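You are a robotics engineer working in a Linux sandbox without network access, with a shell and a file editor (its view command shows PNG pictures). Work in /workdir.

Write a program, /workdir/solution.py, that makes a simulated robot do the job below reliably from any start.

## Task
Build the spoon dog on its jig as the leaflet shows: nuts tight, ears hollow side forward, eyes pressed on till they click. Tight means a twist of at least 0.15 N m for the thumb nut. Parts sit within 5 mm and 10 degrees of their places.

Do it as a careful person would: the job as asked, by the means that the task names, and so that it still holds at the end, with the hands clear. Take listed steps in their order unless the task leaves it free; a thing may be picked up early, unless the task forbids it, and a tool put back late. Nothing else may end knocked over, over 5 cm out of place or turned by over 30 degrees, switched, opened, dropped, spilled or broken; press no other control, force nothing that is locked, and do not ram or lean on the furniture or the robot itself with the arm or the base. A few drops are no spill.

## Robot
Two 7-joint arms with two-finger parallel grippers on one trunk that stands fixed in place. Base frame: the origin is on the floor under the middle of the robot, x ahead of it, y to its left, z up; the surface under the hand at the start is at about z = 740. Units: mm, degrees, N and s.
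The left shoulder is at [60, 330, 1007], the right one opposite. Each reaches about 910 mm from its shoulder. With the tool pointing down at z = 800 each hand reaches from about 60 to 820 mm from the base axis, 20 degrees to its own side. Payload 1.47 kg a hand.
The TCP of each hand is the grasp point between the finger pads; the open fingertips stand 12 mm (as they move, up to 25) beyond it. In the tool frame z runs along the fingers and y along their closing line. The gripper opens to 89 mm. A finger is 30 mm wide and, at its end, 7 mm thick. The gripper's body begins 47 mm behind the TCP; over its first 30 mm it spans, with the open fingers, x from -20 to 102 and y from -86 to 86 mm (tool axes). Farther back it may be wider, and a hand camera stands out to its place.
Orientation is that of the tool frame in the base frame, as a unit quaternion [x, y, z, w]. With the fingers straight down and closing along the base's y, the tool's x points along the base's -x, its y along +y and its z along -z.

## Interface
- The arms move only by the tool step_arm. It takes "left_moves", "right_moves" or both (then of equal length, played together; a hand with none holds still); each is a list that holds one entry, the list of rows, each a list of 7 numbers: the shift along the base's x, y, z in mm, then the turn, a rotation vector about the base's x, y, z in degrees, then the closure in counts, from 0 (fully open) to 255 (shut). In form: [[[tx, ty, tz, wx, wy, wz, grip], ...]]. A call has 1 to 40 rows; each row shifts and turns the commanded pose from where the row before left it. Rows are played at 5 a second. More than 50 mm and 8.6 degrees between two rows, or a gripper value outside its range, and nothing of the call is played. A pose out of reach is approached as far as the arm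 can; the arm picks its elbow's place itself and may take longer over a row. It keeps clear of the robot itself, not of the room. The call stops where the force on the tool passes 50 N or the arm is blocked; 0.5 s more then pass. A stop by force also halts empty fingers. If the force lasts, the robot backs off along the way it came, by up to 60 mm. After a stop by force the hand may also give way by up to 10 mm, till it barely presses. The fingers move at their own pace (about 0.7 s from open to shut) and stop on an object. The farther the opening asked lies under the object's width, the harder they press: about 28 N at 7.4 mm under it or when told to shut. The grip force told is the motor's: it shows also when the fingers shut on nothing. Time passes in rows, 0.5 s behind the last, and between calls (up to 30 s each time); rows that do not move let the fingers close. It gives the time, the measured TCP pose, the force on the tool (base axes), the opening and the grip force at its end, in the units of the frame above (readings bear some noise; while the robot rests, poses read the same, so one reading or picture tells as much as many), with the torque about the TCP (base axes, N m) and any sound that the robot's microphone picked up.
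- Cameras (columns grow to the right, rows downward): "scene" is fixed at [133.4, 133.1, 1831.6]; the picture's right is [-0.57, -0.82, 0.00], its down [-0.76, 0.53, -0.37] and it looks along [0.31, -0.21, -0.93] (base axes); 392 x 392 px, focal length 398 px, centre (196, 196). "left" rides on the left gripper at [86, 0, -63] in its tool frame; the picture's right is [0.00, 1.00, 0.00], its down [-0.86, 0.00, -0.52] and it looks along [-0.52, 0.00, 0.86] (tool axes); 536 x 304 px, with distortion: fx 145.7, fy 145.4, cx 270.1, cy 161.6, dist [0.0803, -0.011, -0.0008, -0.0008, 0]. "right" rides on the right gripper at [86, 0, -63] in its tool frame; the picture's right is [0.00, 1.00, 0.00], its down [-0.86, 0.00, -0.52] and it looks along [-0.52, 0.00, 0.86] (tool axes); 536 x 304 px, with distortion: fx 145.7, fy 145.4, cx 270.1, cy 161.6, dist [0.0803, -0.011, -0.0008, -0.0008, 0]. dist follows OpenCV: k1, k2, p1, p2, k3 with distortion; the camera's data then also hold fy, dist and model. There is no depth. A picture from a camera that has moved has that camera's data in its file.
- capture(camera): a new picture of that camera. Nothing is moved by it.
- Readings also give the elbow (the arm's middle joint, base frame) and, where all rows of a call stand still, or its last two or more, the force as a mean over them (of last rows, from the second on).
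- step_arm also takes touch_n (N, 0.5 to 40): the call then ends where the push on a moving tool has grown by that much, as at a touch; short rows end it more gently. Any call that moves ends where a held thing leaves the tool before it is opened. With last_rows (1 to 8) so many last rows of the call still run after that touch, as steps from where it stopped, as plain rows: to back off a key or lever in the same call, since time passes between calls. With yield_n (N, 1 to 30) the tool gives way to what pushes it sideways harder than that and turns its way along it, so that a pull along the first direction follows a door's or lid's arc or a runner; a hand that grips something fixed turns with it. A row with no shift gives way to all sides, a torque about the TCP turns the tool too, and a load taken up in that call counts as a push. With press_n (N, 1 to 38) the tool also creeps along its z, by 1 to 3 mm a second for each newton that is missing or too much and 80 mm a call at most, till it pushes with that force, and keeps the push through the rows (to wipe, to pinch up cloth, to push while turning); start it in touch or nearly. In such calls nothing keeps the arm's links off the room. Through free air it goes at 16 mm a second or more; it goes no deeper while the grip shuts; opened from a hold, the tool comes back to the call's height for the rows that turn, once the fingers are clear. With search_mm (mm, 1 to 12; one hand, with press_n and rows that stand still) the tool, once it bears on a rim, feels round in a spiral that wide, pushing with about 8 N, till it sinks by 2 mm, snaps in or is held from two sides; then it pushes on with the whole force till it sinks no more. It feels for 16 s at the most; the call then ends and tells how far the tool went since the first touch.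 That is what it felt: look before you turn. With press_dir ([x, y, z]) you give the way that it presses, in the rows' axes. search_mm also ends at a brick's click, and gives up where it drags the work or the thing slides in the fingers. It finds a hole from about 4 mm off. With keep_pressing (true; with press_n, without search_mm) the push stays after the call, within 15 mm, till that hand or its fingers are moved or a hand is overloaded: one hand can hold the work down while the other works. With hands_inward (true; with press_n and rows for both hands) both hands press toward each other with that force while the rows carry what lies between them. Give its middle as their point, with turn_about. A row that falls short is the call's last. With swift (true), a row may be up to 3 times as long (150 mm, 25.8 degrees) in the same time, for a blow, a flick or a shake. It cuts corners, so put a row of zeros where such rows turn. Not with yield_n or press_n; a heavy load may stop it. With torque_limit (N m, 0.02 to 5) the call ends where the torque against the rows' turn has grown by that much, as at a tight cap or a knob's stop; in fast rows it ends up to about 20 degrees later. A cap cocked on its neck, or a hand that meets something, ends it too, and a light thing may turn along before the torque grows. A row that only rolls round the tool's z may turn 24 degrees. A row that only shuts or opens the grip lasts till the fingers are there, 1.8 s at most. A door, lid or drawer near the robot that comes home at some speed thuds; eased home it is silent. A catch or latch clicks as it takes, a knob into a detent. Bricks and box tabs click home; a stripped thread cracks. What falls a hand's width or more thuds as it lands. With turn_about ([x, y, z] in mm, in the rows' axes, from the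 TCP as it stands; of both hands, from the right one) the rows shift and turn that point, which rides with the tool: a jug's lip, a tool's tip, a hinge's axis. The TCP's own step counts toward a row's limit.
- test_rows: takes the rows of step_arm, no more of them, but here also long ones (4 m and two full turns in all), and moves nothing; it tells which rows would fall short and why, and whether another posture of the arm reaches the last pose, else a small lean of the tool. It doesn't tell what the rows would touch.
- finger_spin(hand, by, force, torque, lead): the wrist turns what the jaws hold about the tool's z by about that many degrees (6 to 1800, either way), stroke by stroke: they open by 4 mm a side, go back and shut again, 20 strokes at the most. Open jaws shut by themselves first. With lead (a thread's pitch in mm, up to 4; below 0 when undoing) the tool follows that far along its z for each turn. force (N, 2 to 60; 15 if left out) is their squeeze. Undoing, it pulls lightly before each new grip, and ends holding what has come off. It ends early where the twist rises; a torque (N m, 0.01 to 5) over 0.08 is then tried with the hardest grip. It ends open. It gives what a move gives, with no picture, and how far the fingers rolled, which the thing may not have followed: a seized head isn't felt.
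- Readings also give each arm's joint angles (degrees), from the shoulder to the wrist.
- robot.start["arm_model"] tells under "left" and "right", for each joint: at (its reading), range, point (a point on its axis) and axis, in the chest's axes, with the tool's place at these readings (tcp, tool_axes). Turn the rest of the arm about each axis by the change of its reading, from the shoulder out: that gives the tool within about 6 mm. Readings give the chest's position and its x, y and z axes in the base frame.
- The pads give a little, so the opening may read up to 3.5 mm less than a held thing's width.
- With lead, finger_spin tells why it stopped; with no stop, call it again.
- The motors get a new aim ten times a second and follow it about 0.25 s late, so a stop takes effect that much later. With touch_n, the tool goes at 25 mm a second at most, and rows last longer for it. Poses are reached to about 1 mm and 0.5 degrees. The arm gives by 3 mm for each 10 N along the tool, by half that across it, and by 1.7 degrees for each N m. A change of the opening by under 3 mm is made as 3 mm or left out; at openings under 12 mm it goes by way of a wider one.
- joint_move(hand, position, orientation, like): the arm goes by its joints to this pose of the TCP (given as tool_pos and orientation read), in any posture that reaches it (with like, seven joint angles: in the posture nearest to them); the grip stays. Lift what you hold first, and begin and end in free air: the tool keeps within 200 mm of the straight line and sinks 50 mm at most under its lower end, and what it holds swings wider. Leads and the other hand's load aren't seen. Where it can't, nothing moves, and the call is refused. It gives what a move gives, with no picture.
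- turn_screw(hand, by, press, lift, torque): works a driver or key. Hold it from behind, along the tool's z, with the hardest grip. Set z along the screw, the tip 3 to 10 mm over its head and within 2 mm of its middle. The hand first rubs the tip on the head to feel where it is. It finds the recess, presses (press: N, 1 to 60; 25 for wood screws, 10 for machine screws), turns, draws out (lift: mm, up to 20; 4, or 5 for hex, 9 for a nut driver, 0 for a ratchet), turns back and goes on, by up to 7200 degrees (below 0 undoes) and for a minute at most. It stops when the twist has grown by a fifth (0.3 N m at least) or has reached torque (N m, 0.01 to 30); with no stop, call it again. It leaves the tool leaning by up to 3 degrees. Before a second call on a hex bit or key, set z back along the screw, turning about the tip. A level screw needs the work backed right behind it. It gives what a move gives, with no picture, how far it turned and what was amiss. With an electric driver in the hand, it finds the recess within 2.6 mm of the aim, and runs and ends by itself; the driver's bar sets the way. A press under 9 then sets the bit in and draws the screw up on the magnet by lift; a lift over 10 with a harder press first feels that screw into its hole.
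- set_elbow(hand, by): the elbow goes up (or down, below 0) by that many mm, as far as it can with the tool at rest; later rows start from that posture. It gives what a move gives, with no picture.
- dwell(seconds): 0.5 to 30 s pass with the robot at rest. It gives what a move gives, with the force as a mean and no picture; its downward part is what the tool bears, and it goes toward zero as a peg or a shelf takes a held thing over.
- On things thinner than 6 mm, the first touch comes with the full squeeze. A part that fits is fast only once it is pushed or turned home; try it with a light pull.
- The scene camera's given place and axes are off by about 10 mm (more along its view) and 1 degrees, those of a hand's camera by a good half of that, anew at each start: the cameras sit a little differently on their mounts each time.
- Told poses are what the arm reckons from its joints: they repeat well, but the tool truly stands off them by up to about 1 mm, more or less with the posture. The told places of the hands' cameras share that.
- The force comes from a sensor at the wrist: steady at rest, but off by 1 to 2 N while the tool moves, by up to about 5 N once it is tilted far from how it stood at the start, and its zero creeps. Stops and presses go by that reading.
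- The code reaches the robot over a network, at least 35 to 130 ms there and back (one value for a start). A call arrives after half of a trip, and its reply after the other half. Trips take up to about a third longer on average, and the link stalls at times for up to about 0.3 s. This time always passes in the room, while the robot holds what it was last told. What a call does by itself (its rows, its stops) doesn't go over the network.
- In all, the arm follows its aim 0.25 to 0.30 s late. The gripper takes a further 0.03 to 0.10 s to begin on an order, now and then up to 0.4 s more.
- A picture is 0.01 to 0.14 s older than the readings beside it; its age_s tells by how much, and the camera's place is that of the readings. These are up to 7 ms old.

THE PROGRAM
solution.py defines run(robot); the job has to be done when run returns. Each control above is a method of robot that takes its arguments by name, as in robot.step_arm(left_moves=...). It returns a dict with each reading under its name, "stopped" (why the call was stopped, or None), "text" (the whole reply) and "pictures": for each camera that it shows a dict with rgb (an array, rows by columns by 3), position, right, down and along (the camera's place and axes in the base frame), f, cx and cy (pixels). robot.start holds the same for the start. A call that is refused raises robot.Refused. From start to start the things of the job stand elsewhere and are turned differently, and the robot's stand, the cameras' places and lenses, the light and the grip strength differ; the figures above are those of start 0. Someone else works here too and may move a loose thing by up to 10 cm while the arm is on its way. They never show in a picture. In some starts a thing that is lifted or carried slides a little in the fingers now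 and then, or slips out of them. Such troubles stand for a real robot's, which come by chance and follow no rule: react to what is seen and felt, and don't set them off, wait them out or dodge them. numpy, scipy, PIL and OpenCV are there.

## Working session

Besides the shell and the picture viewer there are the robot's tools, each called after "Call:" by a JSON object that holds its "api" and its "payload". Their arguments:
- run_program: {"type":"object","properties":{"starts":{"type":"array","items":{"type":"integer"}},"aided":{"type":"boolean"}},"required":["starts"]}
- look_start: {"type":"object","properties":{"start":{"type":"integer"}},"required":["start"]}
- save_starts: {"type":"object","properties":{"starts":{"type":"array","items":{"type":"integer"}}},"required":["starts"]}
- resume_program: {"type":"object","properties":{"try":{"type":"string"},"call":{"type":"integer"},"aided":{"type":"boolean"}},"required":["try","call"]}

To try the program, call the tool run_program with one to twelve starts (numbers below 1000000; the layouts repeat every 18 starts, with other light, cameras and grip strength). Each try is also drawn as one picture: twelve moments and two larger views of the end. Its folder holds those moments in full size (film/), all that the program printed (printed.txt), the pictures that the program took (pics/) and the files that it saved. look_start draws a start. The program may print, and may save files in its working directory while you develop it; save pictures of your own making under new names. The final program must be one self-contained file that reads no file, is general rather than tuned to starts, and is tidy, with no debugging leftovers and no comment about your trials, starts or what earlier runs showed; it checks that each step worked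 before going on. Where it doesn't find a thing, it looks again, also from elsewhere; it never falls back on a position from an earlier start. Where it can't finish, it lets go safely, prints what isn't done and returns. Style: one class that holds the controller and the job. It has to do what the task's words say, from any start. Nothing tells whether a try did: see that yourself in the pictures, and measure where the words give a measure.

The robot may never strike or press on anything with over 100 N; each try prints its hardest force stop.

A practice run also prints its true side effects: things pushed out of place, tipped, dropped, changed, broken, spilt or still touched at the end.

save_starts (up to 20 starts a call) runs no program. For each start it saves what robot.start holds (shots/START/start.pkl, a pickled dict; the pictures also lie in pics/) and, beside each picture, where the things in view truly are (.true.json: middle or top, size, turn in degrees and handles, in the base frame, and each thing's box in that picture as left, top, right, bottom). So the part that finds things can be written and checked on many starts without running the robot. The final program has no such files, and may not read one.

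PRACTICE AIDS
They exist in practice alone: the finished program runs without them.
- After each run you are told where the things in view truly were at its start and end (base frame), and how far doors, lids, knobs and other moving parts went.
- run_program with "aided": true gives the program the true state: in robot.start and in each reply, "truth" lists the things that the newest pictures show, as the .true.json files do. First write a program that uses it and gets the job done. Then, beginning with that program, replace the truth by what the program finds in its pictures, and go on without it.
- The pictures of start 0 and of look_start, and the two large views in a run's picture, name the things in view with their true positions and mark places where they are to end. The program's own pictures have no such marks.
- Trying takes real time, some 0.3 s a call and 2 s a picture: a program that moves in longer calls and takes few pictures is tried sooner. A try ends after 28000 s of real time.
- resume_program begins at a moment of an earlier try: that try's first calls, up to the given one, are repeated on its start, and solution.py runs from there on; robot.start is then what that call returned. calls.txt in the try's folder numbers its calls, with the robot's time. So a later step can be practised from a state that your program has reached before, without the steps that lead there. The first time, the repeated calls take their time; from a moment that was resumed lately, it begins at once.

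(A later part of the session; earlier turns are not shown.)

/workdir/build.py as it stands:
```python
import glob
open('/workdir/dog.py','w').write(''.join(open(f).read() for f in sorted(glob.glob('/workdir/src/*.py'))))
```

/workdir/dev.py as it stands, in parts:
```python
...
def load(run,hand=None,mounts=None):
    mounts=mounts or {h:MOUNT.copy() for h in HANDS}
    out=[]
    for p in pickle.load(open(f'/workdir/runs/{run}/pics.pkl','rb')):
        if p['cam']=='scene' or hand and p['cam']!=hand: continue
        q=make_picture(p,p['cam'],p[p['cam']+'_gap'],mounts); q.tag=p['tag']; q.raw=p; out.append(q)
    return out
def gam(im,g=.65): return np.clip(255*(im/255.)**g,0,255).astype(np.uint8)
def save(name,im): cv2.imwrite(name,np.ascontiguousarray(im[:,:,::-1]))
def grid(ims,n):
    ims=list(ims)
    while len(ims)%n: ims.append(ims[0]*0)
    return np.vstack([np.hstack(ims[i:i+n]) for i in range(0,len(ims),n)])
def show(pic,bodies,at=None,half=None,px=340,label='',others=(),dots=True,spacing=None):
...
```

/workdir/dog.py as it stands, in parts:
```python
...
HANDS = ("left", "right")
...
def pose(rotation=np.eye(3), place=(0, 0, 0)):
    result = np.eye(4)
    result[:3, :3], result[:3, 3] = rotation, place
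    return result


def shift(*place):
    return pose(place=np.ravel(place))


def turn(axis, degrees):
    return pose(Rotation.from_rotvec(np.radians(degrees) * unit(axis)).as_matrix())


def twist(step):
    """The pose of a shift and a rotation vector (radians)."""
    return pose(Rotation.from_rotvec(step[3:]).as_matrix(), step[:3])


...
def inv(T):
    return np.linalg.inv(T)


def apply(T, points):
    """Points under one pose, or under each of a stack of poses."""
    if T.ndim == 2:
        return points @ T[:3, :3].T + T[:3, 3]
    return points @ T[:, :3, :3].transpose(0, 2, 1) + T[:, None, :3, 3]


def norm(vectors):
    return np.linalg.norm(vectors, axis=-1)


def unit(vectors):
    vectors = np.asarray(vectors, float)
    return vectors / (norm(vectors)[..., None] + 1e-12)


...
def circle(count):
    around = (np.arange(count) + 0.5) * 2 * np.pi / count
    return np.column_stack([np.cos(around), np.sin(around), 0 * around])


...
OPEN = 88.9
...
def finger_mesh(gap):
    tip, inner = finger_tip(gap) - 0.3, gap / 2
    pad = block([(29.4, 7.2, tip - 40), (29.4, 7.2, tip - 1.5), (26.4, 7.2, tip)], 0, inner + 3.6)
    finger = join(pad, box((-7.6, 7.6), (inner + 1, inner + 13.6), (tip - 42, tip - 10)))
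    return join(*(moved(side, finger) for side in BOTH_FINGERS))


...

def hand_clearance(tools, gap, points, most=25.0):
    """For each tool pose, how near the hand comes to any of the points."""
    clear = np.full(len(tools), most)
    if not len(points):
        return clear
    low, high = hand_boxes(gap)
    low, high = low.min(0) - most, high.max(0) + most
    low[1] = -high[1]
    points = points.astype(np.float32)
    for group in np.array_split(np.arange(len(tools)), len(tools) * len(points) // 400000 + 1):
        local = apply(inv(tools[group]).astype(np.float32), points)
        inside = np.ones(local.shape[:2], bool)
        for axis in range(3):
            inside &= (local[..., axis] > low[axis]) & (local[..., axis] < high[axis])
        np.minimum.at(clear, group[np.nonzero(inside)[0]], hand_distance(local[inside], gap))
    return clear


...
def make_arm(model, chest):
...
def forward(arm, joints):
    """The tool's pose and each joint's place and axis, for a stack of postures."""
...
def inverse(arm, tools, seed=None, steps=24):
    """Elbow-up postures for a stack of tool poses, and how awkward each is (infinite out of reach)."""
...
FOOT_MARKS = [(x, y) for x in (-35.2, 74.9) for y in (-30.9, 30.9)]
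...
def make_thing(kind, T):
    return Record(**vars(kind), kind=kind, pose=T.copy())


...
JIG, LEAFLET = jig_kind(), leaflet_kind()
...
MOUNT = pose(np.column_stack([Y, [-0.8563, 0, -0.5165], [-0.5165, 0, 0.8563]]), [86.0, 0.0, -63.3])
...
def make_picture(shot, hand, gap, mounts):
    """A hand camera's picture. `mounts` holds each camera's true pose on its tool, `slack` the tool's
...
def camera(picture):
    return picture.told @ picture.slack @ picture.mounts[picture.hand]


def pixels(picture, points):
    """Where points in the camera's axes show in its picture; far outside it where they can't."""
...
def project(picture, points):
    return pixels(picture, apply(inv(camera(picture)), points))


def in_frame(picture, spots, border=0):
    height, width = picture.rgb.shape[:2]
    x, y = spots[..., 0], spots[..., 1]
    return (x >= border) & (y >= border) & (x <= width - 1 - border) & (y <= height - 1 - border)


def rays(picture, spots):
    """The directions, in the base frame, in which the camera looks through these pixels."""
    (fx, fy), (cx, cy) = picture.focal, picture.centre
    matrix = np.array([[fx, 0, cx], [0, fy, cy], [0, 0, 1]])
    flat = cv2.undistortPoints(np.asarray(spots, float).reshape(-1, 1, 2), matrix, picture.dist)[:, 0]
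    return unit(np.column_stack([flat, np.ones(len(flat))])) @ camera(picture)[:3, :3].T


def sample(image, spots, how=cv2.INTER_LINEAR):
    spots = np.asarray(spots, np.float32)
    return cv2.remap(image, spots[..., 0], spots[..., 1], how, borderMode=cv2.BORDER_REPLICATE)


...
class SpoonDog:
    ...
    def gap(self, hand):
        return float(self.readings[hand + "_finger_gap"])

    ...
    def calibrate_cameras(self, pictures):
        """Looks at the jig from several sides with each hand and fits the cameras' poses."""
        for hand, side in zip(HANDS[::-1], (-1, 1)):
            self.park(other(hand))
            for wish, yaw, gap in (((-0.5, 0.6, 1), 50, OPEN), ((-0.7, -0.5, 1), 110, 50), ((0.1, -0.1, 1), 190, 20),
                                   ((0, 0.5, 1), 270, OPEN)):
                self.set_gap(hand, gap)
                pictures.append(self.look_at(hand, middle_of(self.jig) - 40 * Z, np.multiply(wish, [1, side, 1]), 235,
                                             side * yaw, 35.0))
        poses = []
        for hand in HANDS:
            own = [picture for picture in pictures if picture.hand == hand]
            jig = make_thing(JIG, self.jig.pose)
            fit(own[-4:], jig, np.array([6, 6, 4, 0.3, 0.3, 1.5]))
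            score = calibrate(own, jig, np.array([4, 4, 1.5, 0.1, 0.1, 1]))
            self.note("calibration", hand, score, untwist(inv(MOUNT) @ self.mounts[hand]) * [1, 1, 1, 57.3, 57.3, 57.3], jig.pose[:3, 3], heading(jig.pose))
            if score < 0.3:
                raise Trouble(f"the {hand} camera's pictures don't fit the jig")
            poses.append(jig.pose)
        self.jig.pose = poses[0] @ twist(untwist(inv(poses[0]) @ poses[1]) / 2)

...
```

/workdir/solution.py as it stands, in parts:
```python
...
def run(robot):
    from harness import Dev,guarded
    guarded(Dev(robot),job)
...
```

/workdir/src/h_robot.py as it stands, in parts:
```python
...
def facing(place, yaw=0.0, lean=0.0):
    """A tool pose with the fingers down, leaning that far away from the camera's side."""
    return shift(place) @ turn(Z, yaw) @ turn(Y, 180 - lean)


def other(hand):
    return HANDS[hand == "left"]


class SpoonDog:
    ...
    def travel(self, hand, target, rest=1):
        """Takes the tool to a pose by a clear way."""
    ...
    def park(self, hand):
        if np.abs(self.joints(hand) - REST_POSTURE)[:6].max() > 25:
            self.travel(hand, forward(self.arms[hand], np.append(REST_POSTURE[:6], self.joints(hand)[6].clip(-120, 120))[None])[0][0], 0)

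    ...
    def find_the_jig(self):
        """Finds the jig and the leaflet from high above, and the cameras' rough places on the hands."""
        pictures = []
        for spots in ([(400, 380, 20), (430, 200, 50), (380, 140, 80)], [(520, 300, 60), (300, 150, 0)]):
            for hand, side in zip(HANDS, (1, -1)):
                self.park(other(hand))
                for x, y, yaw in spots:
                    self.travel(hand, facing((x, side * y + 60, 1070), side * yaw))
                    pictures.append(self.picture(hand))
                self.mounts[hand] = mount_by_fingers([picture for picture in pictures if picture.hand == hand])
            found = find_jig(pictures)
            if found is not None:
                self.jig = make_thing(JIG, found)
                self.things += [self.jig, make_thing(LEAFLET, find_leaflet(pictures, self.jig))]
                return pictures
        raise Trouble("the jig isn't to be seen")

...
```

Call:
{"api": "run_program", "payload": {"starts": [8,11,13], "aided": true}}

```text
start 8: the program ran to its end; ended at 3 s after 1 calls; force stops 0; side effects: none; picture: runs/009_start8/film.png
truly, at the start (base frame, mm): spoon spine middle [446.0, 225.0, 758.0], turned 57.0 degrees; spoon tongue middle [516.0, 441.0, 768.0], turned -86.0 degrees; spoon skull middle [422.0, 422.0, 779.0], turned -86.0 degrees; right hind leg middle [558.0, -126.0, 791.0], turned -78.0 degrees; left hind leg middle [704.0, -263.0, 795.0], turned -39.0 degrees; right front leg middle [692.0, -139.0, 791.0], turned 52.0 degrees; left front leg middle [569.0, -267.0, 795.0], turned -93.0 degrees; spoon ear middle [434.0, -26.0, 780.0], turned -92.0 degrees; spoon ear middle [432.0, -76.0, 780.0], turned -92.0 degrees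; spoon tail middle [430.0, -137.0, 793.0], turned -92.0 degrees; spacer ring middle [429.0, -181.0, 759.0], turned -92.0 degrees; spacer ring middle [427.0, -226.0, 759.0], turned -92.0 degrees; thumb nut middle [522.0, 10.0, 761.0], turned -69.0 degrees; thumb nut middle [547.0, 63.0, 761.0], turned -7.0 degrees; thumb nut middle [360.0, -39.0, 759.0], turned -93.0 degrees; fittings board middle [401.0, -120.0, 750.0], turned -92.0 degrees
truly, at the end (base frame, mm): spoon spine middle [446.0, 225.0, 758.0], turned 57.0 degrees; spoon tongue middle [516.0, 441.0, 768.0], turned -86.0 degrees; spoon skull middle [422.0, 422.0, 779.0], turned -86.0 degrees; right hind leg middle [558.0, -126.0, 791.0], turned -78.0 degrees; left hind leg middle [704.0, -263.0, 795.0], turned -39.0 degrees; right front leg middle [692.0, -139.0, 791.0], turned 52.0 degrees; left front leg middle [569.0, -267.0, 795.0], turned -93.0 degrees; spoon ear middle [434.0, -26.0, 780.0], turned -92.0 degrees; spoon ear middle [432.0, -76.0, 780.0], turned -92.0 degrees; spoon tail middle [430.0, -137.0, 793.0], turned -92.0 degrees; spacer ring middle [429.0, -181.0, 759.0], turned -92.0 degrees; spacer ring middle [427.0, -226.0, 759.0], turned -92.0 degrees; thumb nut middle [522.0, 10.0, 761.0], turned -69.0 degrees; thumb nut middle [547.0, 63.0, 761.0], turned -7.0 degrees; thumb nut middle [360.0, -39.0, 759.0], turned -93.0 degrees
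Traceback (most recent call last):
  File "/workdir/harness.py", line 23, in guarded
    try: f(d)
         ~^^^
  File "solution.py", line 14, in job
    d.calibrate_cameras(d.find_the_jig())
                        ~~~~~~~~~~~~~~^^
  File "/workdir/dog.py", line 1027, in find_the_jig
    self.travel(hand, facing((x, side * y + 60, 1070), side * yaw))
    ~~~~~~~~~~~^^^^^^^^^^^^^^^^^^^^^^^^^^^^^^^^^^^^^^^^^^^^^^^^^^^^
  File "/workdir/dog.py", line 978, in travel
    raise Trouble(f"out of the {hand} hand's reach")
dog.Trouble: out of the left hand's reach

start 11: the program ran to its end; ended at 3 s after 1 calls; force stops 0; side effects: none; picture: runs/009_start11/film.png
truly, at the start (base frame, mm): spoon spine middle [490.0, 339.0, 789.0], turned 107.0 degrees; spoon tongue middle [393.0, 384.0, 768.0], turned -92.0 degrees; spoon skull middle [297.0, 376.0, 779.0], turned -92.0 degrees; right hind leg middle [493.0, -212.0, 791.0], turned -102.0 degrees; left hind leg middle [649.0, -235.0, 795.0], turned 155.0 degrees; right front leg middle [298.0, 135.0, 791.0], turned -32.0 degrees; left front leg middle [628.0, -352.0, 795.0], turned 9.0 degrees; spoon ear middle [352.0, -142.0, 780.0], turned -88.0 degrees; spoon ear middle [354.0, -192.0, 780.0], turned -88.0 degrees; spoon tail middle [357.0, -253.0, 793.0], turned -88.0 degrees; spacer ring middle [358.0, -297.0, 759.0], turned -88.0 degrees; spacer ring middle [360.0, -342.0, 759.0], turned -88.0 degrees; thumb nut middle [282.0, 33.0, 749.0], turned 109.0 degrees; thumb nut middle [498.0, -61.0, 751.0], turned -131.0 degrees; thumb nut middle [228.0, -217.0, 749.0], turned 122.0 degrees; bead eye middle [269.0, -84.0, 746.0], turned -2.0 degrees
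truly, at the end (base frame, mm): spoon spine middle [490.0, 339.0, 789.0], turned 107.0 degrees; spoon tongue middle [393.0, 384.0, 768.0], turned -92.0 degrees; spoon skull middle [297.0, 376.0, 779.0], turned -92.0 degrees; right hind leg middle [493.0, -212.0, 791.0], turned -102.0 degrees; left hind leg middle [649.0, -235.0, 795.0], turned 155.0 degrees; right front leg middle [298.0, 135.0, 791.0], turned -32.0 degrees; left front leg middle [628.0, -352.0, 795.0], turned 9.0 degrees; spoon ear middle [352.0, -142.0, 780.0], turned -88.0 degrees; spoon ear middle [354.0, -192.0, 780.0], turned -88.0 degrees; spoon tail middle [357.0, -253.0, 793.0], turned -88.0 degrees; spacer ring middle [358.0, -297.0, 759.0], turned -88.0 degrees; spacer ring middle [360.0, -342.0, 759.0], turned -88.0 degrees; thumb nut middle [282.0, 33.0, 749.0], turned 109.0 degrees; thumb nut middle [498.0, -61.0, 751.0], turned -131.0 degrees; thumb nut middle [228.0, -217.0, 749.0], turned 122.0 degrees; bead eye middle [269.0, -84.0, 746.0], turned -2.0 degrees
Traceback (most recent call last):
  File "/workdir/harness.py", line 23, in guarded
    try: f(d)
         ~^^^
  File "solution.py", line 14, in job
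    d.calibrate_cameras(d.find_the_jig())
                        ~~~~~~~~~~~~~~^^
  File "/workdir/dog.py", line 1027, in find_the_jig
    self.travel(hand, facing((x, side * y + 60, 1070), side * yaw))
    ~~~~~~~~~~~^^^^^^^^^^^^^^^^^^^^^^^^^^^^^^^^^^^^^^^^^^^^^^^^^^^^
  File "/workdir/dog.py", line 978, in travel
    raise Trouble(f"out of the {hand} hand's reach")
dog.Trouble: out of the left hand's reach

start 13: the program ran to its end; ended at 2 s after 1 calls; force stops 0; side effects: none; picture: runs/009_start13/film.png
truly, at the start (base frame, mm): spoon spine middle [342.0, 27.0, 756.0], turned -75.0 degrees; spoon tongue middle [410.0, 281.0, 768.0], turned -90.0 degrees; spoon skull middle [315.0, 269.0, 779.0], turned -90.0 degrees; right hind leg middle [460.0, -299.0, 791.0], turned -91.0 degrees; left hind leg middle [722.0, -326.0, 795.0], turned -4.0 degrees; right front leg middle [627.0, -265.0, 791.0], turned -90.0 degrees; left front leg middle [464.0, -419.0, 795.0], turned -84.0 degrees; spoon ear middle [347.0, -245.0, 780.0], turned -89.0 degrees; spoon ear middle [347.0, -295.0, 780.0], turned -89.0 degrees; spoon tail middle [348.0, -356.0, 793.0], turned -89.0 degrees; spacer ring middle [348.0, -400.0, 759.0], turned -89.0 degrees; spacer ring middle [349.0, -445.0, 759.0], turned -89.0 degrees; thumb nut middle [250.0, -53.0, 749.0], turned 35.0 degrees; thumb nut middle [517.0, -114.0, 761.0], turned 8.0 degrees; thumb nut middle [388.0, -177.0, 749.0], turned 4.0 degrees; bead eye middle [404.0, -455.0, 746.0], turned -139.0 degrees
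truly, at the end (base frame, mm): spoon spine middle [342.0, 27.0, 756.0], turned -75.0 degrees; spoon tongue middle [410.0, 281.0, 768.0], turned -90.0 degrees; spoon skull middle [315.0, 269.0, 779.0], turned -90.0 degrees; right hind leg middle [460.0, -299.0, 791.0], turned -91.0 degrees; left hind leg middle [722.0, -326.0, 795.0], turned -4.0 degrees; right front leg middle [627.0, -265.0, 791.0], turned -90.0 degrees; left front leg middle [464.0, -419.0, 795.0], turned -84.0 degrees; spoon ear middle [347.0, -245.0, 780.0], turned -89.0 degrees; spoon ear middle [347.0, -295.0, 780.0], turned -89.0 degrees; spoon tail middle [348.0, -356.0, 793.0], turned -89.0 degrees; spacer ring middle [348.0, -400.0, 759.0], turned -89.0 degrees; spacer ring middle [349.0, -445.0, 759.0], turned -89.0 degrees; thumb nut middle [250.0, -53.0, 749.0], turned 35.0 degrees; thumb nut middle [517.0, -114.0, 761.0], turned 8.0 degrees; thumb nut middle [388.0, -177.0, 749.0], turned 4.0 degrees; bead eye middle [404.0, -455.0, 746.0], turned -139.0 degrees
Traceback (most recent call last):
  File "/workdir/harness.py", line 23, in guarded
    try: f(d)
         ~^^^
  File "solution.py", line 14, in job
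    d.calibrate_cameras(d.find_the_jig())
                        ~~~~~~~~~~~~~~^^
  File "/workdir/dog.py", line 1027, in find_the_jig
    self.travel(hand, facing((x, side * y + 60, 1070), side * yaw))
    ~~~~~~~~~~~^^^^^^^^^^^^^^^^^^^^^^^^^^^^^^^^^^^^^^^^^^^^^^^^^^^^
  File "/workdir/dog.py", line 978, in travel
    raise Trouble(f"out of the {hand} hand's reach")
dog.Trouble: out of the left hand's reach
```

```bash
cd /workdir && python3 - <<'E'
s=open('src/h_robot.py').read()
s=s.replace("""        for spots in ([(400, 380, 20), (430, 200, 50), (380, 140, 80)], [(520, 300, 60), (300, 150, 0)]):
            for hand, side in zip(HANDS, (1, -1)):
                self.park(other(hand))
                for x, y, yaw in spots:
                    self.travel(hand, facing((x, side * y + 60, 1070), side * yaw))
""","""        for spots in ([(370, 40, -10), (440, 170, 10), (380, 320, 35)], [(520, 150, 60), (300, 100, 0)]):
            for hand, side in zip(HANDS, (1, -1)):
                self.park(other(hand))
                for x, y, yaw in spots:
                    self.travel(hand, facing((x, side * y + 50, 1070), side * yaw))
""")
open('src/h_robot.py','w').write(s)
E
python3 build.py; cat > tmp/t3.py <<'E'
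import sys; sys.path.insert(0,'/workdir')
from dev import *
S=pickle.load(open('shots/0/start.pkl','rb'))
for h,side in zip(HANDS,(1,-1)):
    A=make_arm(S['arm_model'][h],S['chest position'])
    print(inverse(A,np.array([facing((x, side * y + 50, 1070), side * yaw) for x,y,yaw in [(370, 40, -10), (440, 170, 10), (380, 320, 35),(520, 150, 60), (300, 100, 0)]])))
E
python3 tmp/t3.py; mkdir -p bak; rm .gitignore
```

```text
(array([[  42.5 ,  -16.93,   -4.03,  117.35,   -1.19,   79.54, -151.15],
       [  21.14,  -16.26,   -4.27,  116.73,   -1.21,   79.48, -152.74],
       [   0.64,  -30.68,   -5.82,  128.24,   -2.99,   82.32, -148.97],
       [  15.9 ,   -0.26,   -0.12,  100.34,   -0.  ,   79.92, -104.22],
       [  42.12,  -35.08,   -3.75,  131.27,   -2.17,   83.75, -140.72]]), array([0.16, 0.25, 0.08, 0.  , 0.  ]))
(array([[  48.35,   -3.75,   -0.66,  104.26,   -0.05,   79.5 , -142.31],
       [  30.3 ,   -8.78,   -1.24,  109.57,   -0.2 ,   79.21, -140.9 ],
       [  13.37,  -29.89,   -2.07,  127.82,   -1.04,   82.06, -133.28],
       [  26.64,    7.04,   -0.07,   91.59,    0.01,   81.37,  -93.44],
       [  51.06,  -21.39,   -1.34,  121.26,   -0.5 ,   80.13, -130.11]]), array([0., 0., 0., 0., 0.]))
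```

Call:
{"api": "run_program", "payload": {"starts": [11], "aided": true}}

```text
start 11: the program ran to its end; ended at 20 s after 15 calls; force stops 0; side effects: none; picture: runs/010_start11/film.png
truly, at the start (base frame, mm): spoon spine middle [490.0, 339.0, 789.0], turned 107.0 degrees; spoon tongue middle [393.0, 384.0, 768.0], turned -92.0 degrees; spoon skull middle [297.0, 376.0, 779.0], turned -92.0 degrees; right hind leg middle [493.0, -212.0, 791.0], turned -102.0 degrees; left hind leg middle [649.0, -235.0, 795.0], turned 155.0 degrees; right front leg middle [298.0, 135.0, 791.0], turned -32.0 degrees; left front leg middle [628.0, -352.0, 795.0], turned 9.0 degrees; spoon ear middle [352.0, -142.0, 780.0], turned -88.0 degrees; spoon ear middle [354.0, -192.0, 780.0], turned -88.0 degrees; spoon tail middle [357.0, -253.0, 793.0], turned -88.0 degrees; spacer ring middle [358.0, -297.0, 759.0], turned -88.0 degrees; spacer ring middle [360.0, -342.0, 759.0], turned -88.0 degrees; thumb nut middle [282.0, 33.0, 749.0], turned 109.0 degrees; thumb nut middle [498.0, -61.0, 751.0], turned -131.0 degrees; thumb nut middle [228.0, -217.0, 749.0], turned 122.0 degrees; bead eye middle [269.0, -84.0, 746.0], turned -2.0 degrees
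truly, at the end (base frame, mm): spoon spine middle [490.0, 339.0, 789.0], turned 107.0 degrees; spoon tongue middle [393.0, 384.0, 768.0], turned -92.0 degrees; spoon skull middle [297.0, 376.0, 779.0], turned -92.0 degrees; right hind leg middle [493.0, -212.0, 791.0], turned -102.0 degrees; left hind leg middle [649.0, -235.0, 795.0], turned 155.0 degrees; right front leg middle [298.0, 135.0, 791.0], turned -32.0 degrees; left front leg middle [628.0, -352.0, 795.0], turned 9.0 degrees; spoon ear middle [352.0, -142.0, 780.0], turned -88.0 degrees; spoon ear middle [354.0, -192.0, 780.0], turned -88.0 degrees; spoon tail middle [357.0, -253.0, 793.0], turned -88.0 degrees; spacer ring middle [358.0, -297.0, 759.0], turned -88.0 degrees; spacer ring middle [360.0, -342.0, 759.0], turned -88.0 degrees; thumb nut middle [282.0, 33.0, 749.0], turned 109.0 degrees; thumb nut middle [498.0, -61.0, 751.0], turned -131.0 degrees; thumb nut middle [228.0, -217.0, 749.0], turned 122.0 degrees; bead eye middle [269.0, -84.0, 746.0], turned -2.0 degrees
Traceback (most recent call last):
  File "/workdir/harness.py", line 23, in guarded
    try: f(d)
         ~^^^
  File "solution.py", line 14, in job
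    d.calibrate_cameras(d.find_the_jig())
    ~~~~~~~~~~~~~~~~~~~^^^^^^^^^^^^^^^^^^
  File "/workdir/dog.py", line 1044, in calibrate_cameras
    pictures.append(self.look_at(hand, middle_of(self.jig) - 40 * Z, np.multiply(wish, [1, side, 1]), 235,
                    ~~~~~~~~~~~~^^^^^^^^^^^^^^^^^^^^^^^^^^^^^^^^^^^^^^^^^^^^^^^^^^^^^^^^^^^^^^^^^^^^^^^^^^
  File "/workdir/dog.py", line 1018, in look_at
    raise Trouble(f"the {hand} hand can't look at {np.round(target)}")
dog.Trouble: the right hand can't look at [468.  89. 765.]
```

```bash
cd /workdir && sed -i 's/def hand_clearance(tools, gap, points, most=25.0)/def hand_clearance(tools, gap, points, most=25.0)/; ' src/c_hand.py && sed -i 's/side \* yaw, 35.0))/side * yaw, 25.0))/' src/h_robot.py && python3 build.py && cat > mock.py <<'E'
"""Kinematic stand-in for the robot, to catch program errors offline."""
import sys,pickle,json
sys.path.insert(0,'/workdir')
from dog import *
import dog
def truth(s):
    things={}
    for c in ('scene','left','right'):
        for t in json.load(open(f'/workdir/shots/{s}/pics/000_{c}.true.json'))['things']: things[(t['name'],tuple(t['centre']))]=t
    return list(things.values())
class Mock:
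    class Refused(Exception): pass
    def __init__(s,n,world=None):
        s.start=pickle.load(open(f'/workdir/shots/{n}/start.pkl','rb')); s.start['truth']=truth(n); s.st=dict(s.start)
        s.arm={h:make_arm(s.start['arm_model'][h],s.start['chest position']) for h in HANDS}
        s.q={h:np.array(s.start[h+'_joint angles']) for h in HANDS}; s.T={h:forward(s.arm[h],s.q[h][None])[0][0] for h in HANDS}
        s.gap={h:OPEN for h in HANDS}; s.clock=0; rng=np.random.default_rng(n)
        s.mounts={h:MOUNT@twist(rng.normal(size=6)*[4,4,6,.008,.008,.008]) for h in HANDS}
        tg=[t for t in s.start['truth'] if t['name']=='spoon tongue'][0]['centre']
        J=shift(tg[0]+72,tg[1]-292,752)@turn(Z,-90)
        s.world=[make_thing(JIG,J),make_thing(LEAFLET,shift(J[0,3]+120,J[1,3]-13,740))]
        s.cache={}; s.start.update(s.read())
    def read(s,stopped=None):
        r=dict(clock=s.clock,stopped=stopped,text='')
        for h in HANDS:
            r.update({h+'_tool_pos':s.T[h][:3,3].tolist(),h+'_orientation':Rotation.from_matrix(s.T[h][:3,:3]).as_quat().tolist(),h+'_joint angles':s.q[h].tolist(),h+'_finger_gap':s.gap[h],h+'_ft_force':[0,0,0],h+'_ft_torque':[0,0,0],h+'_gripper_force':0})
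        return r
    def test_rows(s,**k): return {}
    def row(s,h,r,k): return None
    def fingers(s,h,gap): s.gap[h]=gap
    def step_arm(s,**k):
        stop=None
        for h in HANDS:
            if h+'_moves' not in k: continue
            rows=k[h+'_moves'][0]; assert 1<=len(rows)<=40; json.dumps(k)
            for r in rows:
                assert norm(r[:3])<=50 and norm(r[3:6])<=8.6 and 0<=r[6]<=255,r
            for r in rows:
                T=s.T[h].copy(); T[:3,3]+=r[:3]; T[:3,:3]=Rotation.from_rotvec(r[3:6],degrees=True).as_matrix()@T[:3,:3]
                s.clock+=.2; s.T[h]=T; s.fingers(h,OPEN*(1-r[6]/255)); stop=s.row(h,r,k)
                if stop: break
            q,c=inverse(s.arm[h],s.T[h][None]); s.q[h]=q[0]
            if norm(forward(s.arm[h],q)[0][0,:3,3]-s.T[h][:3,3])>5: print('MOCK: unreachable',h,s.T[h][:3,3])
        s.clock+=1; return s.read(stop)
    def capture(s,camera):
        h=camera; C=s.T[h]@MOUNT
        shot=dict(position=C[:3,3],right=C[:3,0],down=C[:3,1],along=C[:3,2],f=145.7,fy=145.4,cx=270.1,cy=161.6,dist=[.0803,-.011,-.0008,-.0008,0],rgb=np.zeros((304,536,3),np.uint8))
        p=make_picture(shot,h,s.gap[h],s.mounts); C=dog.camera(p); K=2
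        if 'rays' not in s.cache:
            g=np.stack(np.meshgrid(np.arange(536*K),np.arange(304*K)),-1).reshape(-1,2); s.cache['rays']=np.float32(rays(p,(g+.5)/K-.5)@C[:3,:3])
        d=s.cache['rays']@np.float32(C[:3,:3].T); o=np.float32(C[:3,3]); im=np.tile(np.uint8([120,118,112]),(len(d),1))
        def hit(z):
            t=(z-o[2])/np.minimum(d[:,2],-1e-6); return o[:2]+d[:,:2]*t[:,None]
        P=hit(740); J=s.world[0].pose[:3,3]; im[(P[:,0]>J[0]-245)&(P[:,0]<J[0]+310)&(abs(P[:,1]-J[1]+13)<462)]=(40,68,100)
        for t in s.world:
            if t.slab:
                for z,k in ((743,.6),(747,.6),(t.pose[2,3],1)):
                    L=(hit(np.float32(z))-np.float32(t.pose[:2,3]))@np.float32(t.pose[:2,:2]); (x0,x1),(y0,y1)=t.slab
                    im[(L[:,0]>x0)&(L[:,0]<x1)&(L[:,1]>y0)&(L[:,1]<y1)]=np.array((48,48,50) if t.name=='jig' else (170,130,75))*k
        im=np.ascontiguousarray(im.reshape(304*K,536*K,3)); V=inv(C); px=lambda P:np.int32(((pixels(p,P)+.5)*K-.5)*8)
        for x,y in FOOT_MARKS:
            e=px(apply(V@s.world[0].pose,circle(48)*[35,19.55,0]+[x,y,0]))
            if e.min()>-7000: cv2.polylines(im,[e],True,(170,170,160),2,cv2.LINE_8,3)
        F=[];col=[]
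        COL={'leaflet':(200,200,195),'nut':(190,150,40),'eye':(15,15,15),'tongue':(190,110,70),'jig':(90,95,105),'finger':(25,25,25),'spoon board':(170,130,75),'fittings board':(170,130,75)}
        for t in s.world+[Record(name='finger',mesh=finger_mesh(s.gap[x]),pose=s.T[x],slab=None) for x in HANDS]:
            key=(t.name,s.gap[h] if t.name=='finger' else 0)
            if key not in s.cache or t.name=='finger':
                f=t.mesh.faces
                if t.slab: f=f[f[...,2].max(1)>1]
                for _ in range(12):
                    l=norm(f-np.roll(f,-1,1)); big=l.max(1)>(40 if t.name=='leaflet' else 14)
                    if not big.any(): break
                    b=f[big]; k=l[big].argmax(1); i=np.arange(len(b)); a,bb,c=b[i,k],b[i,(k+1)%3],b[i,(k+2)%3]; m=(a+bb)/2
                    f=np.concatenate([f[~big],np.stack([a,m,c],1),np.stack([m,bb,c],1)])
                s.cache[key]=f
            f=apply(V@t.pose,s.cache[key]); n=unit(np.cross(f[:,1]-f[:,0],f[:,2]-f[:,0])); keep=(n*f[:,0]).sum(1)<0
            F.append(f[keep]); col.append(np.array(COL.get(t.name,(170,172,178)))*(.72+.28*n[keep]@(V[:3,:3]@unit([-.3,.2,1])))[:,None])
        F=np.concatenate(F); col=np.concatenate(col); U=px(F); ok=(U>-7000).all((1,2))
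        for i in np.argsort(-norm(F.mean(1))):
            if ok[i]: cv2.fillConvexPoly(im,U[i],col[i].tolist(),cv2.LINE_8,3)
        im=cv2.GaussianBlur(cv2.resize(im,(536,304),interpolation=cv2.INTER_AREA).astype(np.float32),(0,0),.6)+np.random.normal(size=(304,536,3))*1.5
        shot['rgb']=im.clip(0,255).astype(np.uint8); return dict(pictures={h:shot},stopped=None,text='')
if __name__=='__main__':
    import os,solution
    os.makedirs('/workdir/tmp/mock',exist_ok=True); os.chdir('/workdir/tmp/mock')
    for n in sys.argv[1:]: solution.run(Mock(int(n))); print(open('log.txt').read()[-3000:])
E
time python3 mock.py 11
```

```text
[37 t57 c6 p14] calibration left 0.85 [ 0.13  5.82  7.27 -0.15 -0.13 -0.25] [464.91  91.93 752.06] -89.97
[37 t57 c6 p14] calibration right 0.83 [ 2.46 -0.02  4.41 -0.85  0.65 -0.06] [465.25  91.87 751.95] -90.04
[91 t168 c17 p40] left hind leg|0|(0, 0, 0) 320.0 50 no clear way for the right hand
[137 t266 c26 p62] thumb nut|0|(0, 0, 0) 225.0 45 no clear way for the right hand
[214 t407 c40 p99] spacer ring|1|(0, 0, 0) 225.0 45 no clear way for the right hand
[226 t436 c43 p104] spoon spine|0|(-70, 0, 0) 135.0 45 no clear way for the left hand
[226 t436 c43 p104] spoon spine|0|(-70, 0, 0) 140.0 20 no clear way for the left hand

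real	0m28.474s
user	0m47.244s
sys	0m0.152s
```

Call:
{"api": "run_program", "payload": {"starts": [8,11,13], "aided": true}}

```text
start 8: the program ran to its end; ended at 343 s after 199 calls; force stops 0; side effects: none; picture: runs/011_start8/film.png
truly, at the start (base frame, mm): spoon spine middle [446.0, 225.0, 758.0], turned 57.0 degrees; spoon tongue middle [516.0, 441.0, 768.0], turned -86.0 degrees; spoon skull middle [422.0, 422.0, 779.0], turned -86.0 degrees; right hind leg middle [558.0, -126.0, 791.0], turned -78.0 degrees; left hind leg middle [704.0, -263.0, 795.0], turned -39.0 degrees; right front leg middle [692.0, -139.0, 791.0], turned 52.0 degrees; left front leg middle [569.0, -267.0, 795.0], turned -93.0 degrees; spoon ear middle [434.0, -26.0, 780.0], turned -92.0 degrees; spoon ear middle [432.0, -76.0, 780.0], turned -92.0 degrees; spoon tail middle [430.0, -137.0, 793.0], turned -92.0 degrees; spacer ring middle [429.0, -181.0, 759.0], turned -92.0 degrees; spacer ring middle [427.0, -226.0, 759.0], turned -92.0 degrees; thumb nut middle [522.0, 10.0, 761.0], turned -69.0 degrees; thumb nut middle [547.0, 63.0, 761.0], turned -7.0 degrees; thumb nut middle [360.0, -39.0, 759.0], turned -93.0 degrees; fittings board middle [401.0, -120.0, 750.0], turned -92.0 degrees
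truly, at the end (base frame, mm): spoon spine middle [446.0, 225.0, 758.0], turned 57.0 degrees; spoon tongue middle [516.0, 441.0, 768.0], turned -86.0 degrees; spoon skull middle [422.0, 422.0, 779.0], turned -86.0 degrees; right hind leg middle [558.0, -126.0, 791.0], turned -78.0 degrees; left hind leg middle [704.0, -263.0, 795.0], turned -39.0 degrees; right front leg middle [692.0, -139.0, 791.0], turned 52.0 degrees; left front leg middle [569.0, -267.0, 795.0], turned -93.0 degrees; spoon ear middle [434.0, -26.0, 780.0], turned -92.0 degrees; spoon ear middle [432.0, -76.0, 780.0], turned -92.0 degrees; spoon tail middle [430.0, -137.0, 793.0], turned -92.0 degrees; spacer ring middle [429.0, -181.0, 759.0], turned -92.0 degrees; spacer ring middle [427.0, -226.0, 759.0], turned -92.0 degrees; thumb nut middle [522.0, 10.0, 761.0], turned -69.0 degrees; thumb nut middle [547.0, 63.0, 761.0], turned -7.0 degrees; thumb nut middle [360.0, -39.0, 759.0], turned -93.0 degrees; bead eye middle [644.0, -61.0, 746.0], turned -170.0 degrees

start 11: the program ran to its end; ended at 515 s after 252 calls; force stops 0; side effects: none; picture: runs/011_start11/film.png
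truly, at the start (base frame, mm): spoon spine middle [490.0, 339.0, 789.0], turned 107.0 degrees; spoon tongue middle [393.0, 384.0, 768.0], turned -92.0 degrees; spoon skull middle [297.0, 376.0, 779.0], turned -92.0 degrees; right hind leg middle [493.0, -212.0, 791.0], turned -102.0 degrees; left hind leg middle [649.0, -235.0, 795.0], turned 155.0 degrees; right front leg middle [298.0, 135.0, 791.0], turned -32.0 degrees; left front leg middle [628.0, -352.0, 795.0], turned 9.0 degrees; spoon ear middle [352.0, -142.0, 780.0], turned -88.0 degrees; spoon ear middle [354.0, -192.0, 780.0], turned -88.0 degrees; spoon tail middle [357.0, -253.0, 793.0], turned -88.0 degrees; spacer ring middle [358.0, -297.0, 759.0], turned -88.0 degrees; spacer ring middle [360.0, -342.0, 759.0], turned -88.0 degrees; thumb nut middle [282.0, 33.0, 749.0], turned 109.0 degrees; thumb nut middle [498.0, -61.0, 751.0], turned -131.0 degrees; thumb nut middle [228.0, -217.0, 749.0], turned 122.0 degrees; bead eye middle [269.0, -84.0, 746.0], turned -2.0 degrees
truly, at the end (base frame, mm): spoon spine middle [490.0, 339.0, 789.0], turned 107.0 degrees; spoon tongue middle [393.0, 384.0, 768.0], turned -92.0 degrees; spoon skull middle [297.0, 376.0, 779.0], turned -92.0 degrees; right hind leg middle [493.0, -212.0, 791.0], turned -102.0 degrees; left hind leg middle [649.0, -235.0, 795.0], turned 155.0 degrees; right front leg middle [298.0, 135.0, 791.0], turned -32.0 degrees; left front leg middle [628.0, -352.0, 795.0], turned 9.0 degrees; spoon ear middle [352.0, -142.0, 780.0], turned -88.0 degrees; spoon ear middle [354.0, -192.0, 780.0], turned -88.0 degrees; spoon tail middle [357.0, -253.0, 793.0], turned -88.0 degrees; spacer ring middle [358.0, -297.0, 759.0], turned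 -88.0 degrees; spacer ring middle [360.0, -342.0, 759.0], turned -88.0 degrees; thumb nut middle [282.0, 33.0, 749.0], turned 109.0 degrees; thumb nut middle [498.0, -61.0, 751.0], turned -131.0 degrees; thumb nut middle [228.0, -217.0, 749.0], turned 122.0 degrees; bead eye middle [269.0, -84.0, 746.0], turned -2.0 degrees

start 13: the program ran to its end; ended at 275 s after 145 calls; force stops 0; side effects: none; picture: runs/011_start13/film.png
truly, at the start (base frame, mm): spoon spine middle [342.0, 27.0, 756.0], turned -75.0 degrees; spoon tongue middle [410.0, 281.0, 768.0], turned -90.0 degrees; spoon skull middle [315.0, 269.0, 779.0], turned -90.0 degrees; right hind leg middle [460.0, -299.0, 791.0], turned -91.0 degrees; left hind leg middle [722.0, -326.0, 795.0], turned -4.0 degrees; right front leg middle [627.0, -265.0, 791.0], turned -90.0 degrees; left front leg middle [464.0, -419.0, 795.0], turned -84.0 degrees; spoon ear middle [347.0, -245.0, 780.0], turned -89.0 degrees; spoon ear middle [347.0, -295.0, 780.0], turned -89.0 degrees; spoon tail middle [348.0, -356.0, 793.0], turned -89.0 degrees; spacer ring middle [348.0, -400.0, 759.0], turned -89.0 degrees; spacer ring middle [349.0, -445.0, 759.0], turned -89.0 degrees; thumb nut middle [250.0, -53.0, 749.0], turned 35.0 degrees; thumb nut middle [517.0, -114.0, 761.0], turned 8.0 degrees; thumb nut middle [388.0, -177.0, 749.0], turned 4.0 degrees; bead eye middle [404.0, -455.0, 746.0], turned -139.0 degrees
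truly, at the end (base frame, mm): spoon spine middle [342.0, 27.0, 756.0], turned -75.0 degrees; spoon tongue middle [410.0, 281.0, 768.0], turned -90.0 degrees; spoon skull middle [315.0, 269.0, 779.0], turned -90.0 degrees; right hind leg middle [460.0, -299.0, 791.0], turned -91.0 degrees; left hind leg middle [722.0, -326.0, 795.0], turned -4.0 degrees; right front leg middle [627.0, -265.0, 791.0], turned -90.0 degrees; left front leg middle [464.0, -419.0, 795.0], turned -84.0 degrees; spoon ear middle [347.0, -245.0, 780.0], turned -89.0 degrees; spoon ear middle [347.0, -295.0, 780.0], turned -89.0 degrees; spoon tail middle [348.0, -356.0, 793.0], turned -89.0 degrees; spacer ring middle [348.0, -400.0, 759.0], turned -89.0 degrees; spacer ring middle [349.0, -445.0, 759.0], turned -89.0 degrees; thumb nut middle [250.0, -53.0, 749.0], turned 35.0 degrees; thumb nut middle [517.0, -114.0, 761.0], turned 8.0 degrees; thumb nut middle [388.0, -177.0, 749.0], turned 4.0 degrees; dog leaflet middle [679.0, 10.0, 873.0], turned -95.0 degrees
```

```bash
cd /workdir; cat runs/011_start*/log.txt | cut -c1-200; cat >> dev.py <<'E'
def pics(run,tag=None):
    P=pickle.load(open(f'/workdir/runs/{run}/pics.pkl','rb'))
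    return [p for p in P if tag is None or p.tag.startswith(tag)]
def TR(s,name,k=0):
    from mock import truth
    return [t for t in truth(s) if t['name']==name][k]
def ortho(pic,T,half,px=340,label=''):
    "picture laid on the x-y plane of pose T, with 10 mm ticks"
    g=(np.mgrid[0:px,0:px]-(px-1)/2)*2*half/px
    uv=project(pic,apply(T,np.stack([g[1],-g[0],0*g[0]],-1))); im=gam(sample(pic.rgb,uv,cv2.INTER_CUBIC)); im[~in_frame(pic,uv)]=0
    for a in range(-int(half//10)*10,int(half)+1,10):
        for b in range(-int(half//10)*10,int(half)+1,10):
            cv2.circle(im,(int(round(a*px/2/half+(px-1)/2)),int(round(b*px/2/half+(px-1)/2))),2 if a==b==0 else 1 if a==0 or b==0 else 0,(255,255,0),-1)
    cv2.putText(im,str(label),(3,14),0,.45,(255,255,0)); return im
E
cat > tmp/v3.py <<'E'
import sys; sys.path.insert(0,'/workdir')
from dev import *
s=11
ims=[]
for n in ('right hind leg','left front leg'):
    P=pics(f'011_start{s}',n); t=TR(s,n)
    ims+=[show(p,[],t['centre'],70,300,label=i) for i,p in enumerate(P)][:9]+[np.zeros((300,300,3),np.uint8)]*(10-min(9,len(P)))
save('tmp/a.png',grid(ims,5))
E
python3 tmp/v3.py
```

```text
[38 t58 c3 p14] calibration left 0.7 [ 2.09 -3.45 -0.8  -0.2   0.3   0.62] [469.14 103.77 752.25] -90.01
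[38 t58 c3 p14] calibration right 0.76 [ 4.18  5.03  4.46  0.21 -0.31 -0.  ] [468.43 103.16 752.59] -89.97
[139 t282 c16 p63] thumb nut|0|(0, 0, 0) 225.0 45 no clear way for the right hand
[139 t282 c16 p63] thumb nut|0|(0, 0, 0) 260.0 20 no clear way for the right hand
[214 t432 c23 p99] spacer ring|1|(0, 0, 0) 225.0 45 no clear way for the right hand
[39 t63 c3 p14] calibration left 0.7 [ 4.99 -0.64 18.74  0.23 -0.73  0.04] [470.     3.02 752.33] -89.97
[39 t63 c3 p14] calibration right 0.7 [ 4.46  7.02 -4.05 -0.01  0.1  -0.19] [469.84   4.84 752.58] -89.81
[38 t55 c3 p14] calibration left 0.75 [-0.63 -0.93 -3.79  0.35  0.16  0.35] [570.01 153.02 752.25] -90.01
[38 t55 c3 p14] calibration right 0.75 [-0.29  3.87 -3.25  0.21  0.23  0.26] [570.84 152.22 753.09] -89.79
[88 t149 c8 p37] spoon spine|0|(90, 0, 0) 315.0 45 no clear way for the left hand
```

View /workdir/tmp/a.png

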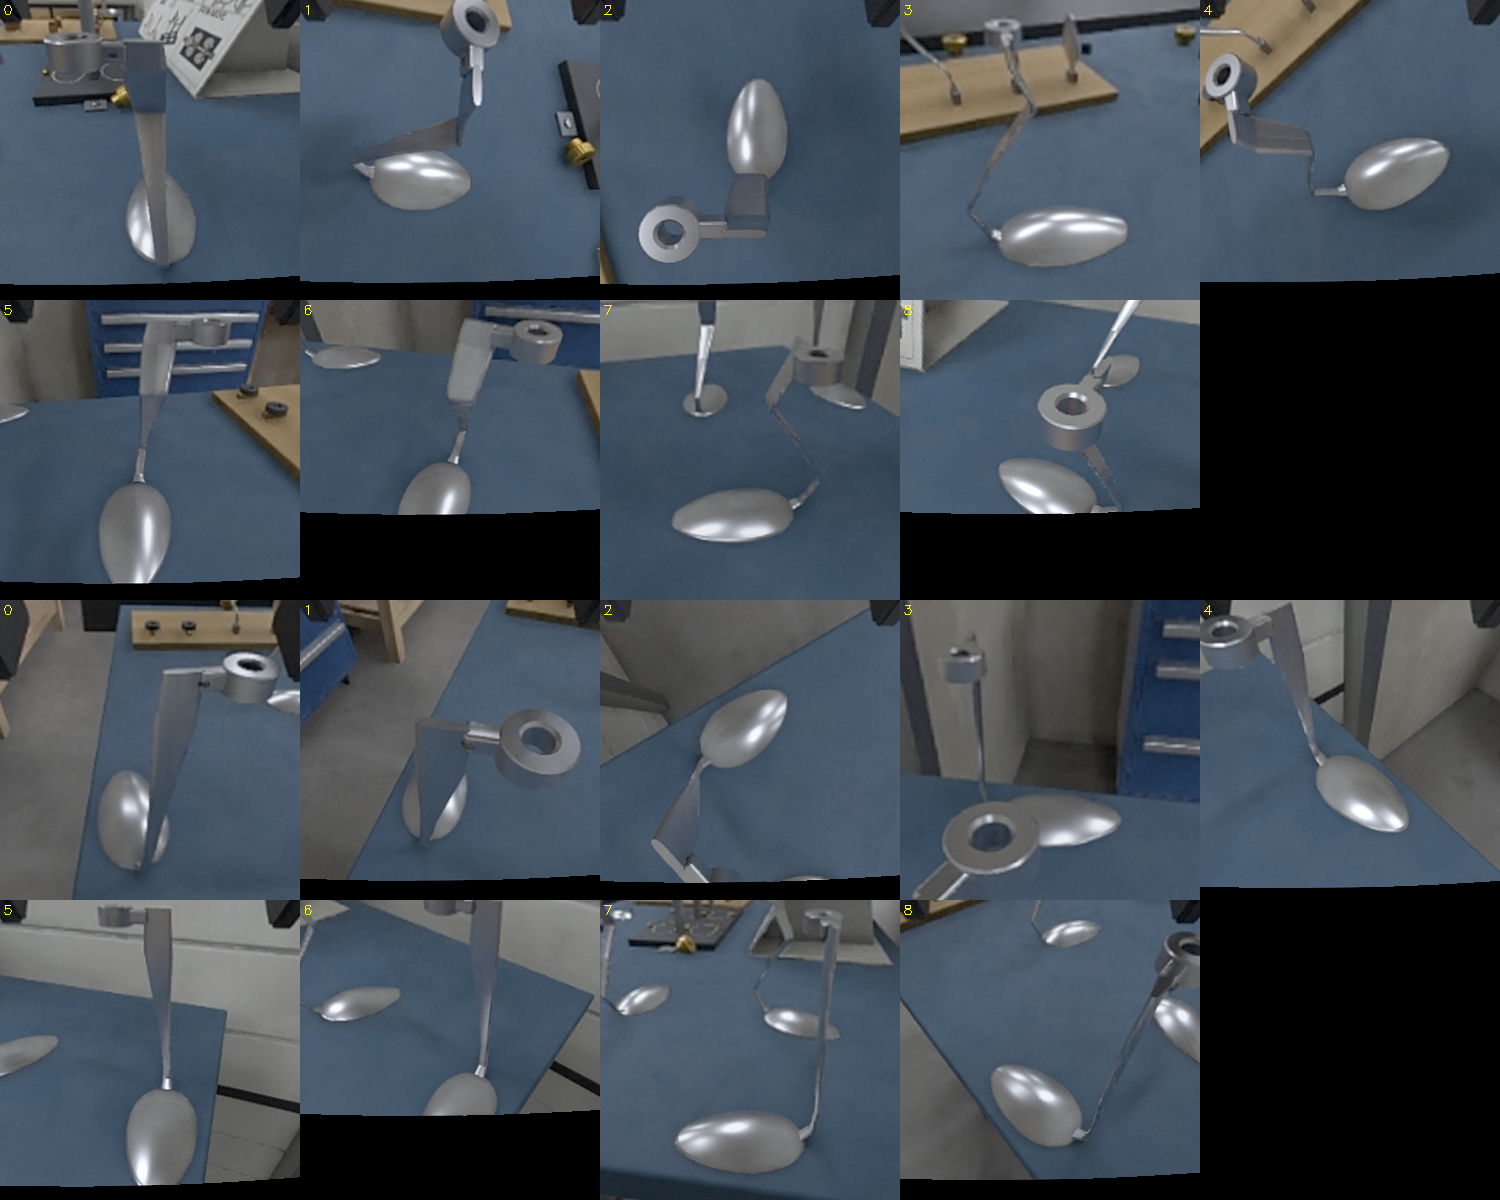

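```bash
cd /workdir && cat >> dev.py <<'E'
def tri(P,at,half,px,clicks,frame=np.eye(4)):
    A=np.zeros((3,3)); b=np.zeros(3); L=[]
    for i,u,v in clicks:
        C=camera(P[i]); c=apply(inv(C),np.asarray(at,float)); d=unit(c); r=-unit(X-d*d[0]); dn=np.cross(d,r)
        w=C[:3,:3]@unit(c+((u%px-(px-1)/2)*r+(v%px-(px-1)/2)*dn)*2*half/px); M=np.eye(3)-np.outer(w,w); A+=M; b+=M@C[:3,3]; L.append((M,C[:3,3]))
    p=np.linalg.solve(A,b); return apply(inv(frame),p).round(1),round(max(norm(M@(p-o)) for M,o in L),1)
E
cat > tmp/v4.py <<'E'
import sys; sys.path.insert(0,'/workdir')
from dev import *
for n,K in (('right hind leg',dict(ring=[(2,668,232),(4,1222,73),(8,1072,405),(6,538,332)],top=[(2,748,230),(0,143,41),(5,160,320)],knee=[(3,1033,110),(7,770,403),(2,748,175),(0,148,110)],hock=[(3,970,209),(7,818,482),(4,1312,192)],heel=[(3,1000,236),(7,792,504),(4,1343,188)],tip=[(3,1127,231),(7,673,522),(2,758,78),(4,1448,146)])),
 ('left front leg',dict(ring=[(0,251,665),(1,539,738),(3,992,833)],top=[(0,182,670),(1,441,722),(5,158,908)],ankle=[(7,815,1128),(8,1088,1128),(4,1315,752)],heel=[(7,801,1139),(8,1074,1134),(2,700,757)],tip=[(7,676,1142),(8,995,1070),(2,785,693)]))):
    P=pics('011_start11',n); t=TR(11,n); F=shift(*t['centre'][:2],740)@turn(Z,t['yaw'])
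    for k,c in K.items(): print(n,k,*tri(P,t['centre'],70,300,c,F))
ims=[]
P=pics('011_start11','spoon spine'); t=TR(11,'spoon spine'); F=shift(t['centre'])@turn(Z,t['yaw'])
for i,p in enumerate(P): 
    if i%8 in (0,2,3,5): ims.append(show(p,[],apply(F,np.array([-70. if i<8 else 70,0,0])),75,380,label=i))
save('tmp/a.png',grid(ims,4))
E
python3 tmp/v4.py
```

```text
right hind leg ring [ 17.4 -23.4 102.2] 0.8
right hind leg top [ 16.5  -2.9 101.9] 0.7
right hind leg knee [ 7.5 -0.9 74. ] 1.7
right hind leg hock [39.6  4.5 22.8] 0.4
right hind leg heel [26.7  6.4  5. ] 0.9
right hind leg tip [-42.4   6.8  -0.7] 2.1
left front leg ring [ 5.9 46.2 78.4] 24.0
left front leg top [ 29.6   2.4 109.6] 0.0
left front leg ankle [34.3 -6.3 11.1] 3.1
left front leg heel [ 29.1 -11.4   6.3] 1.7
left front leg tip [-40.2  -9.   -0.4] 1.1
```

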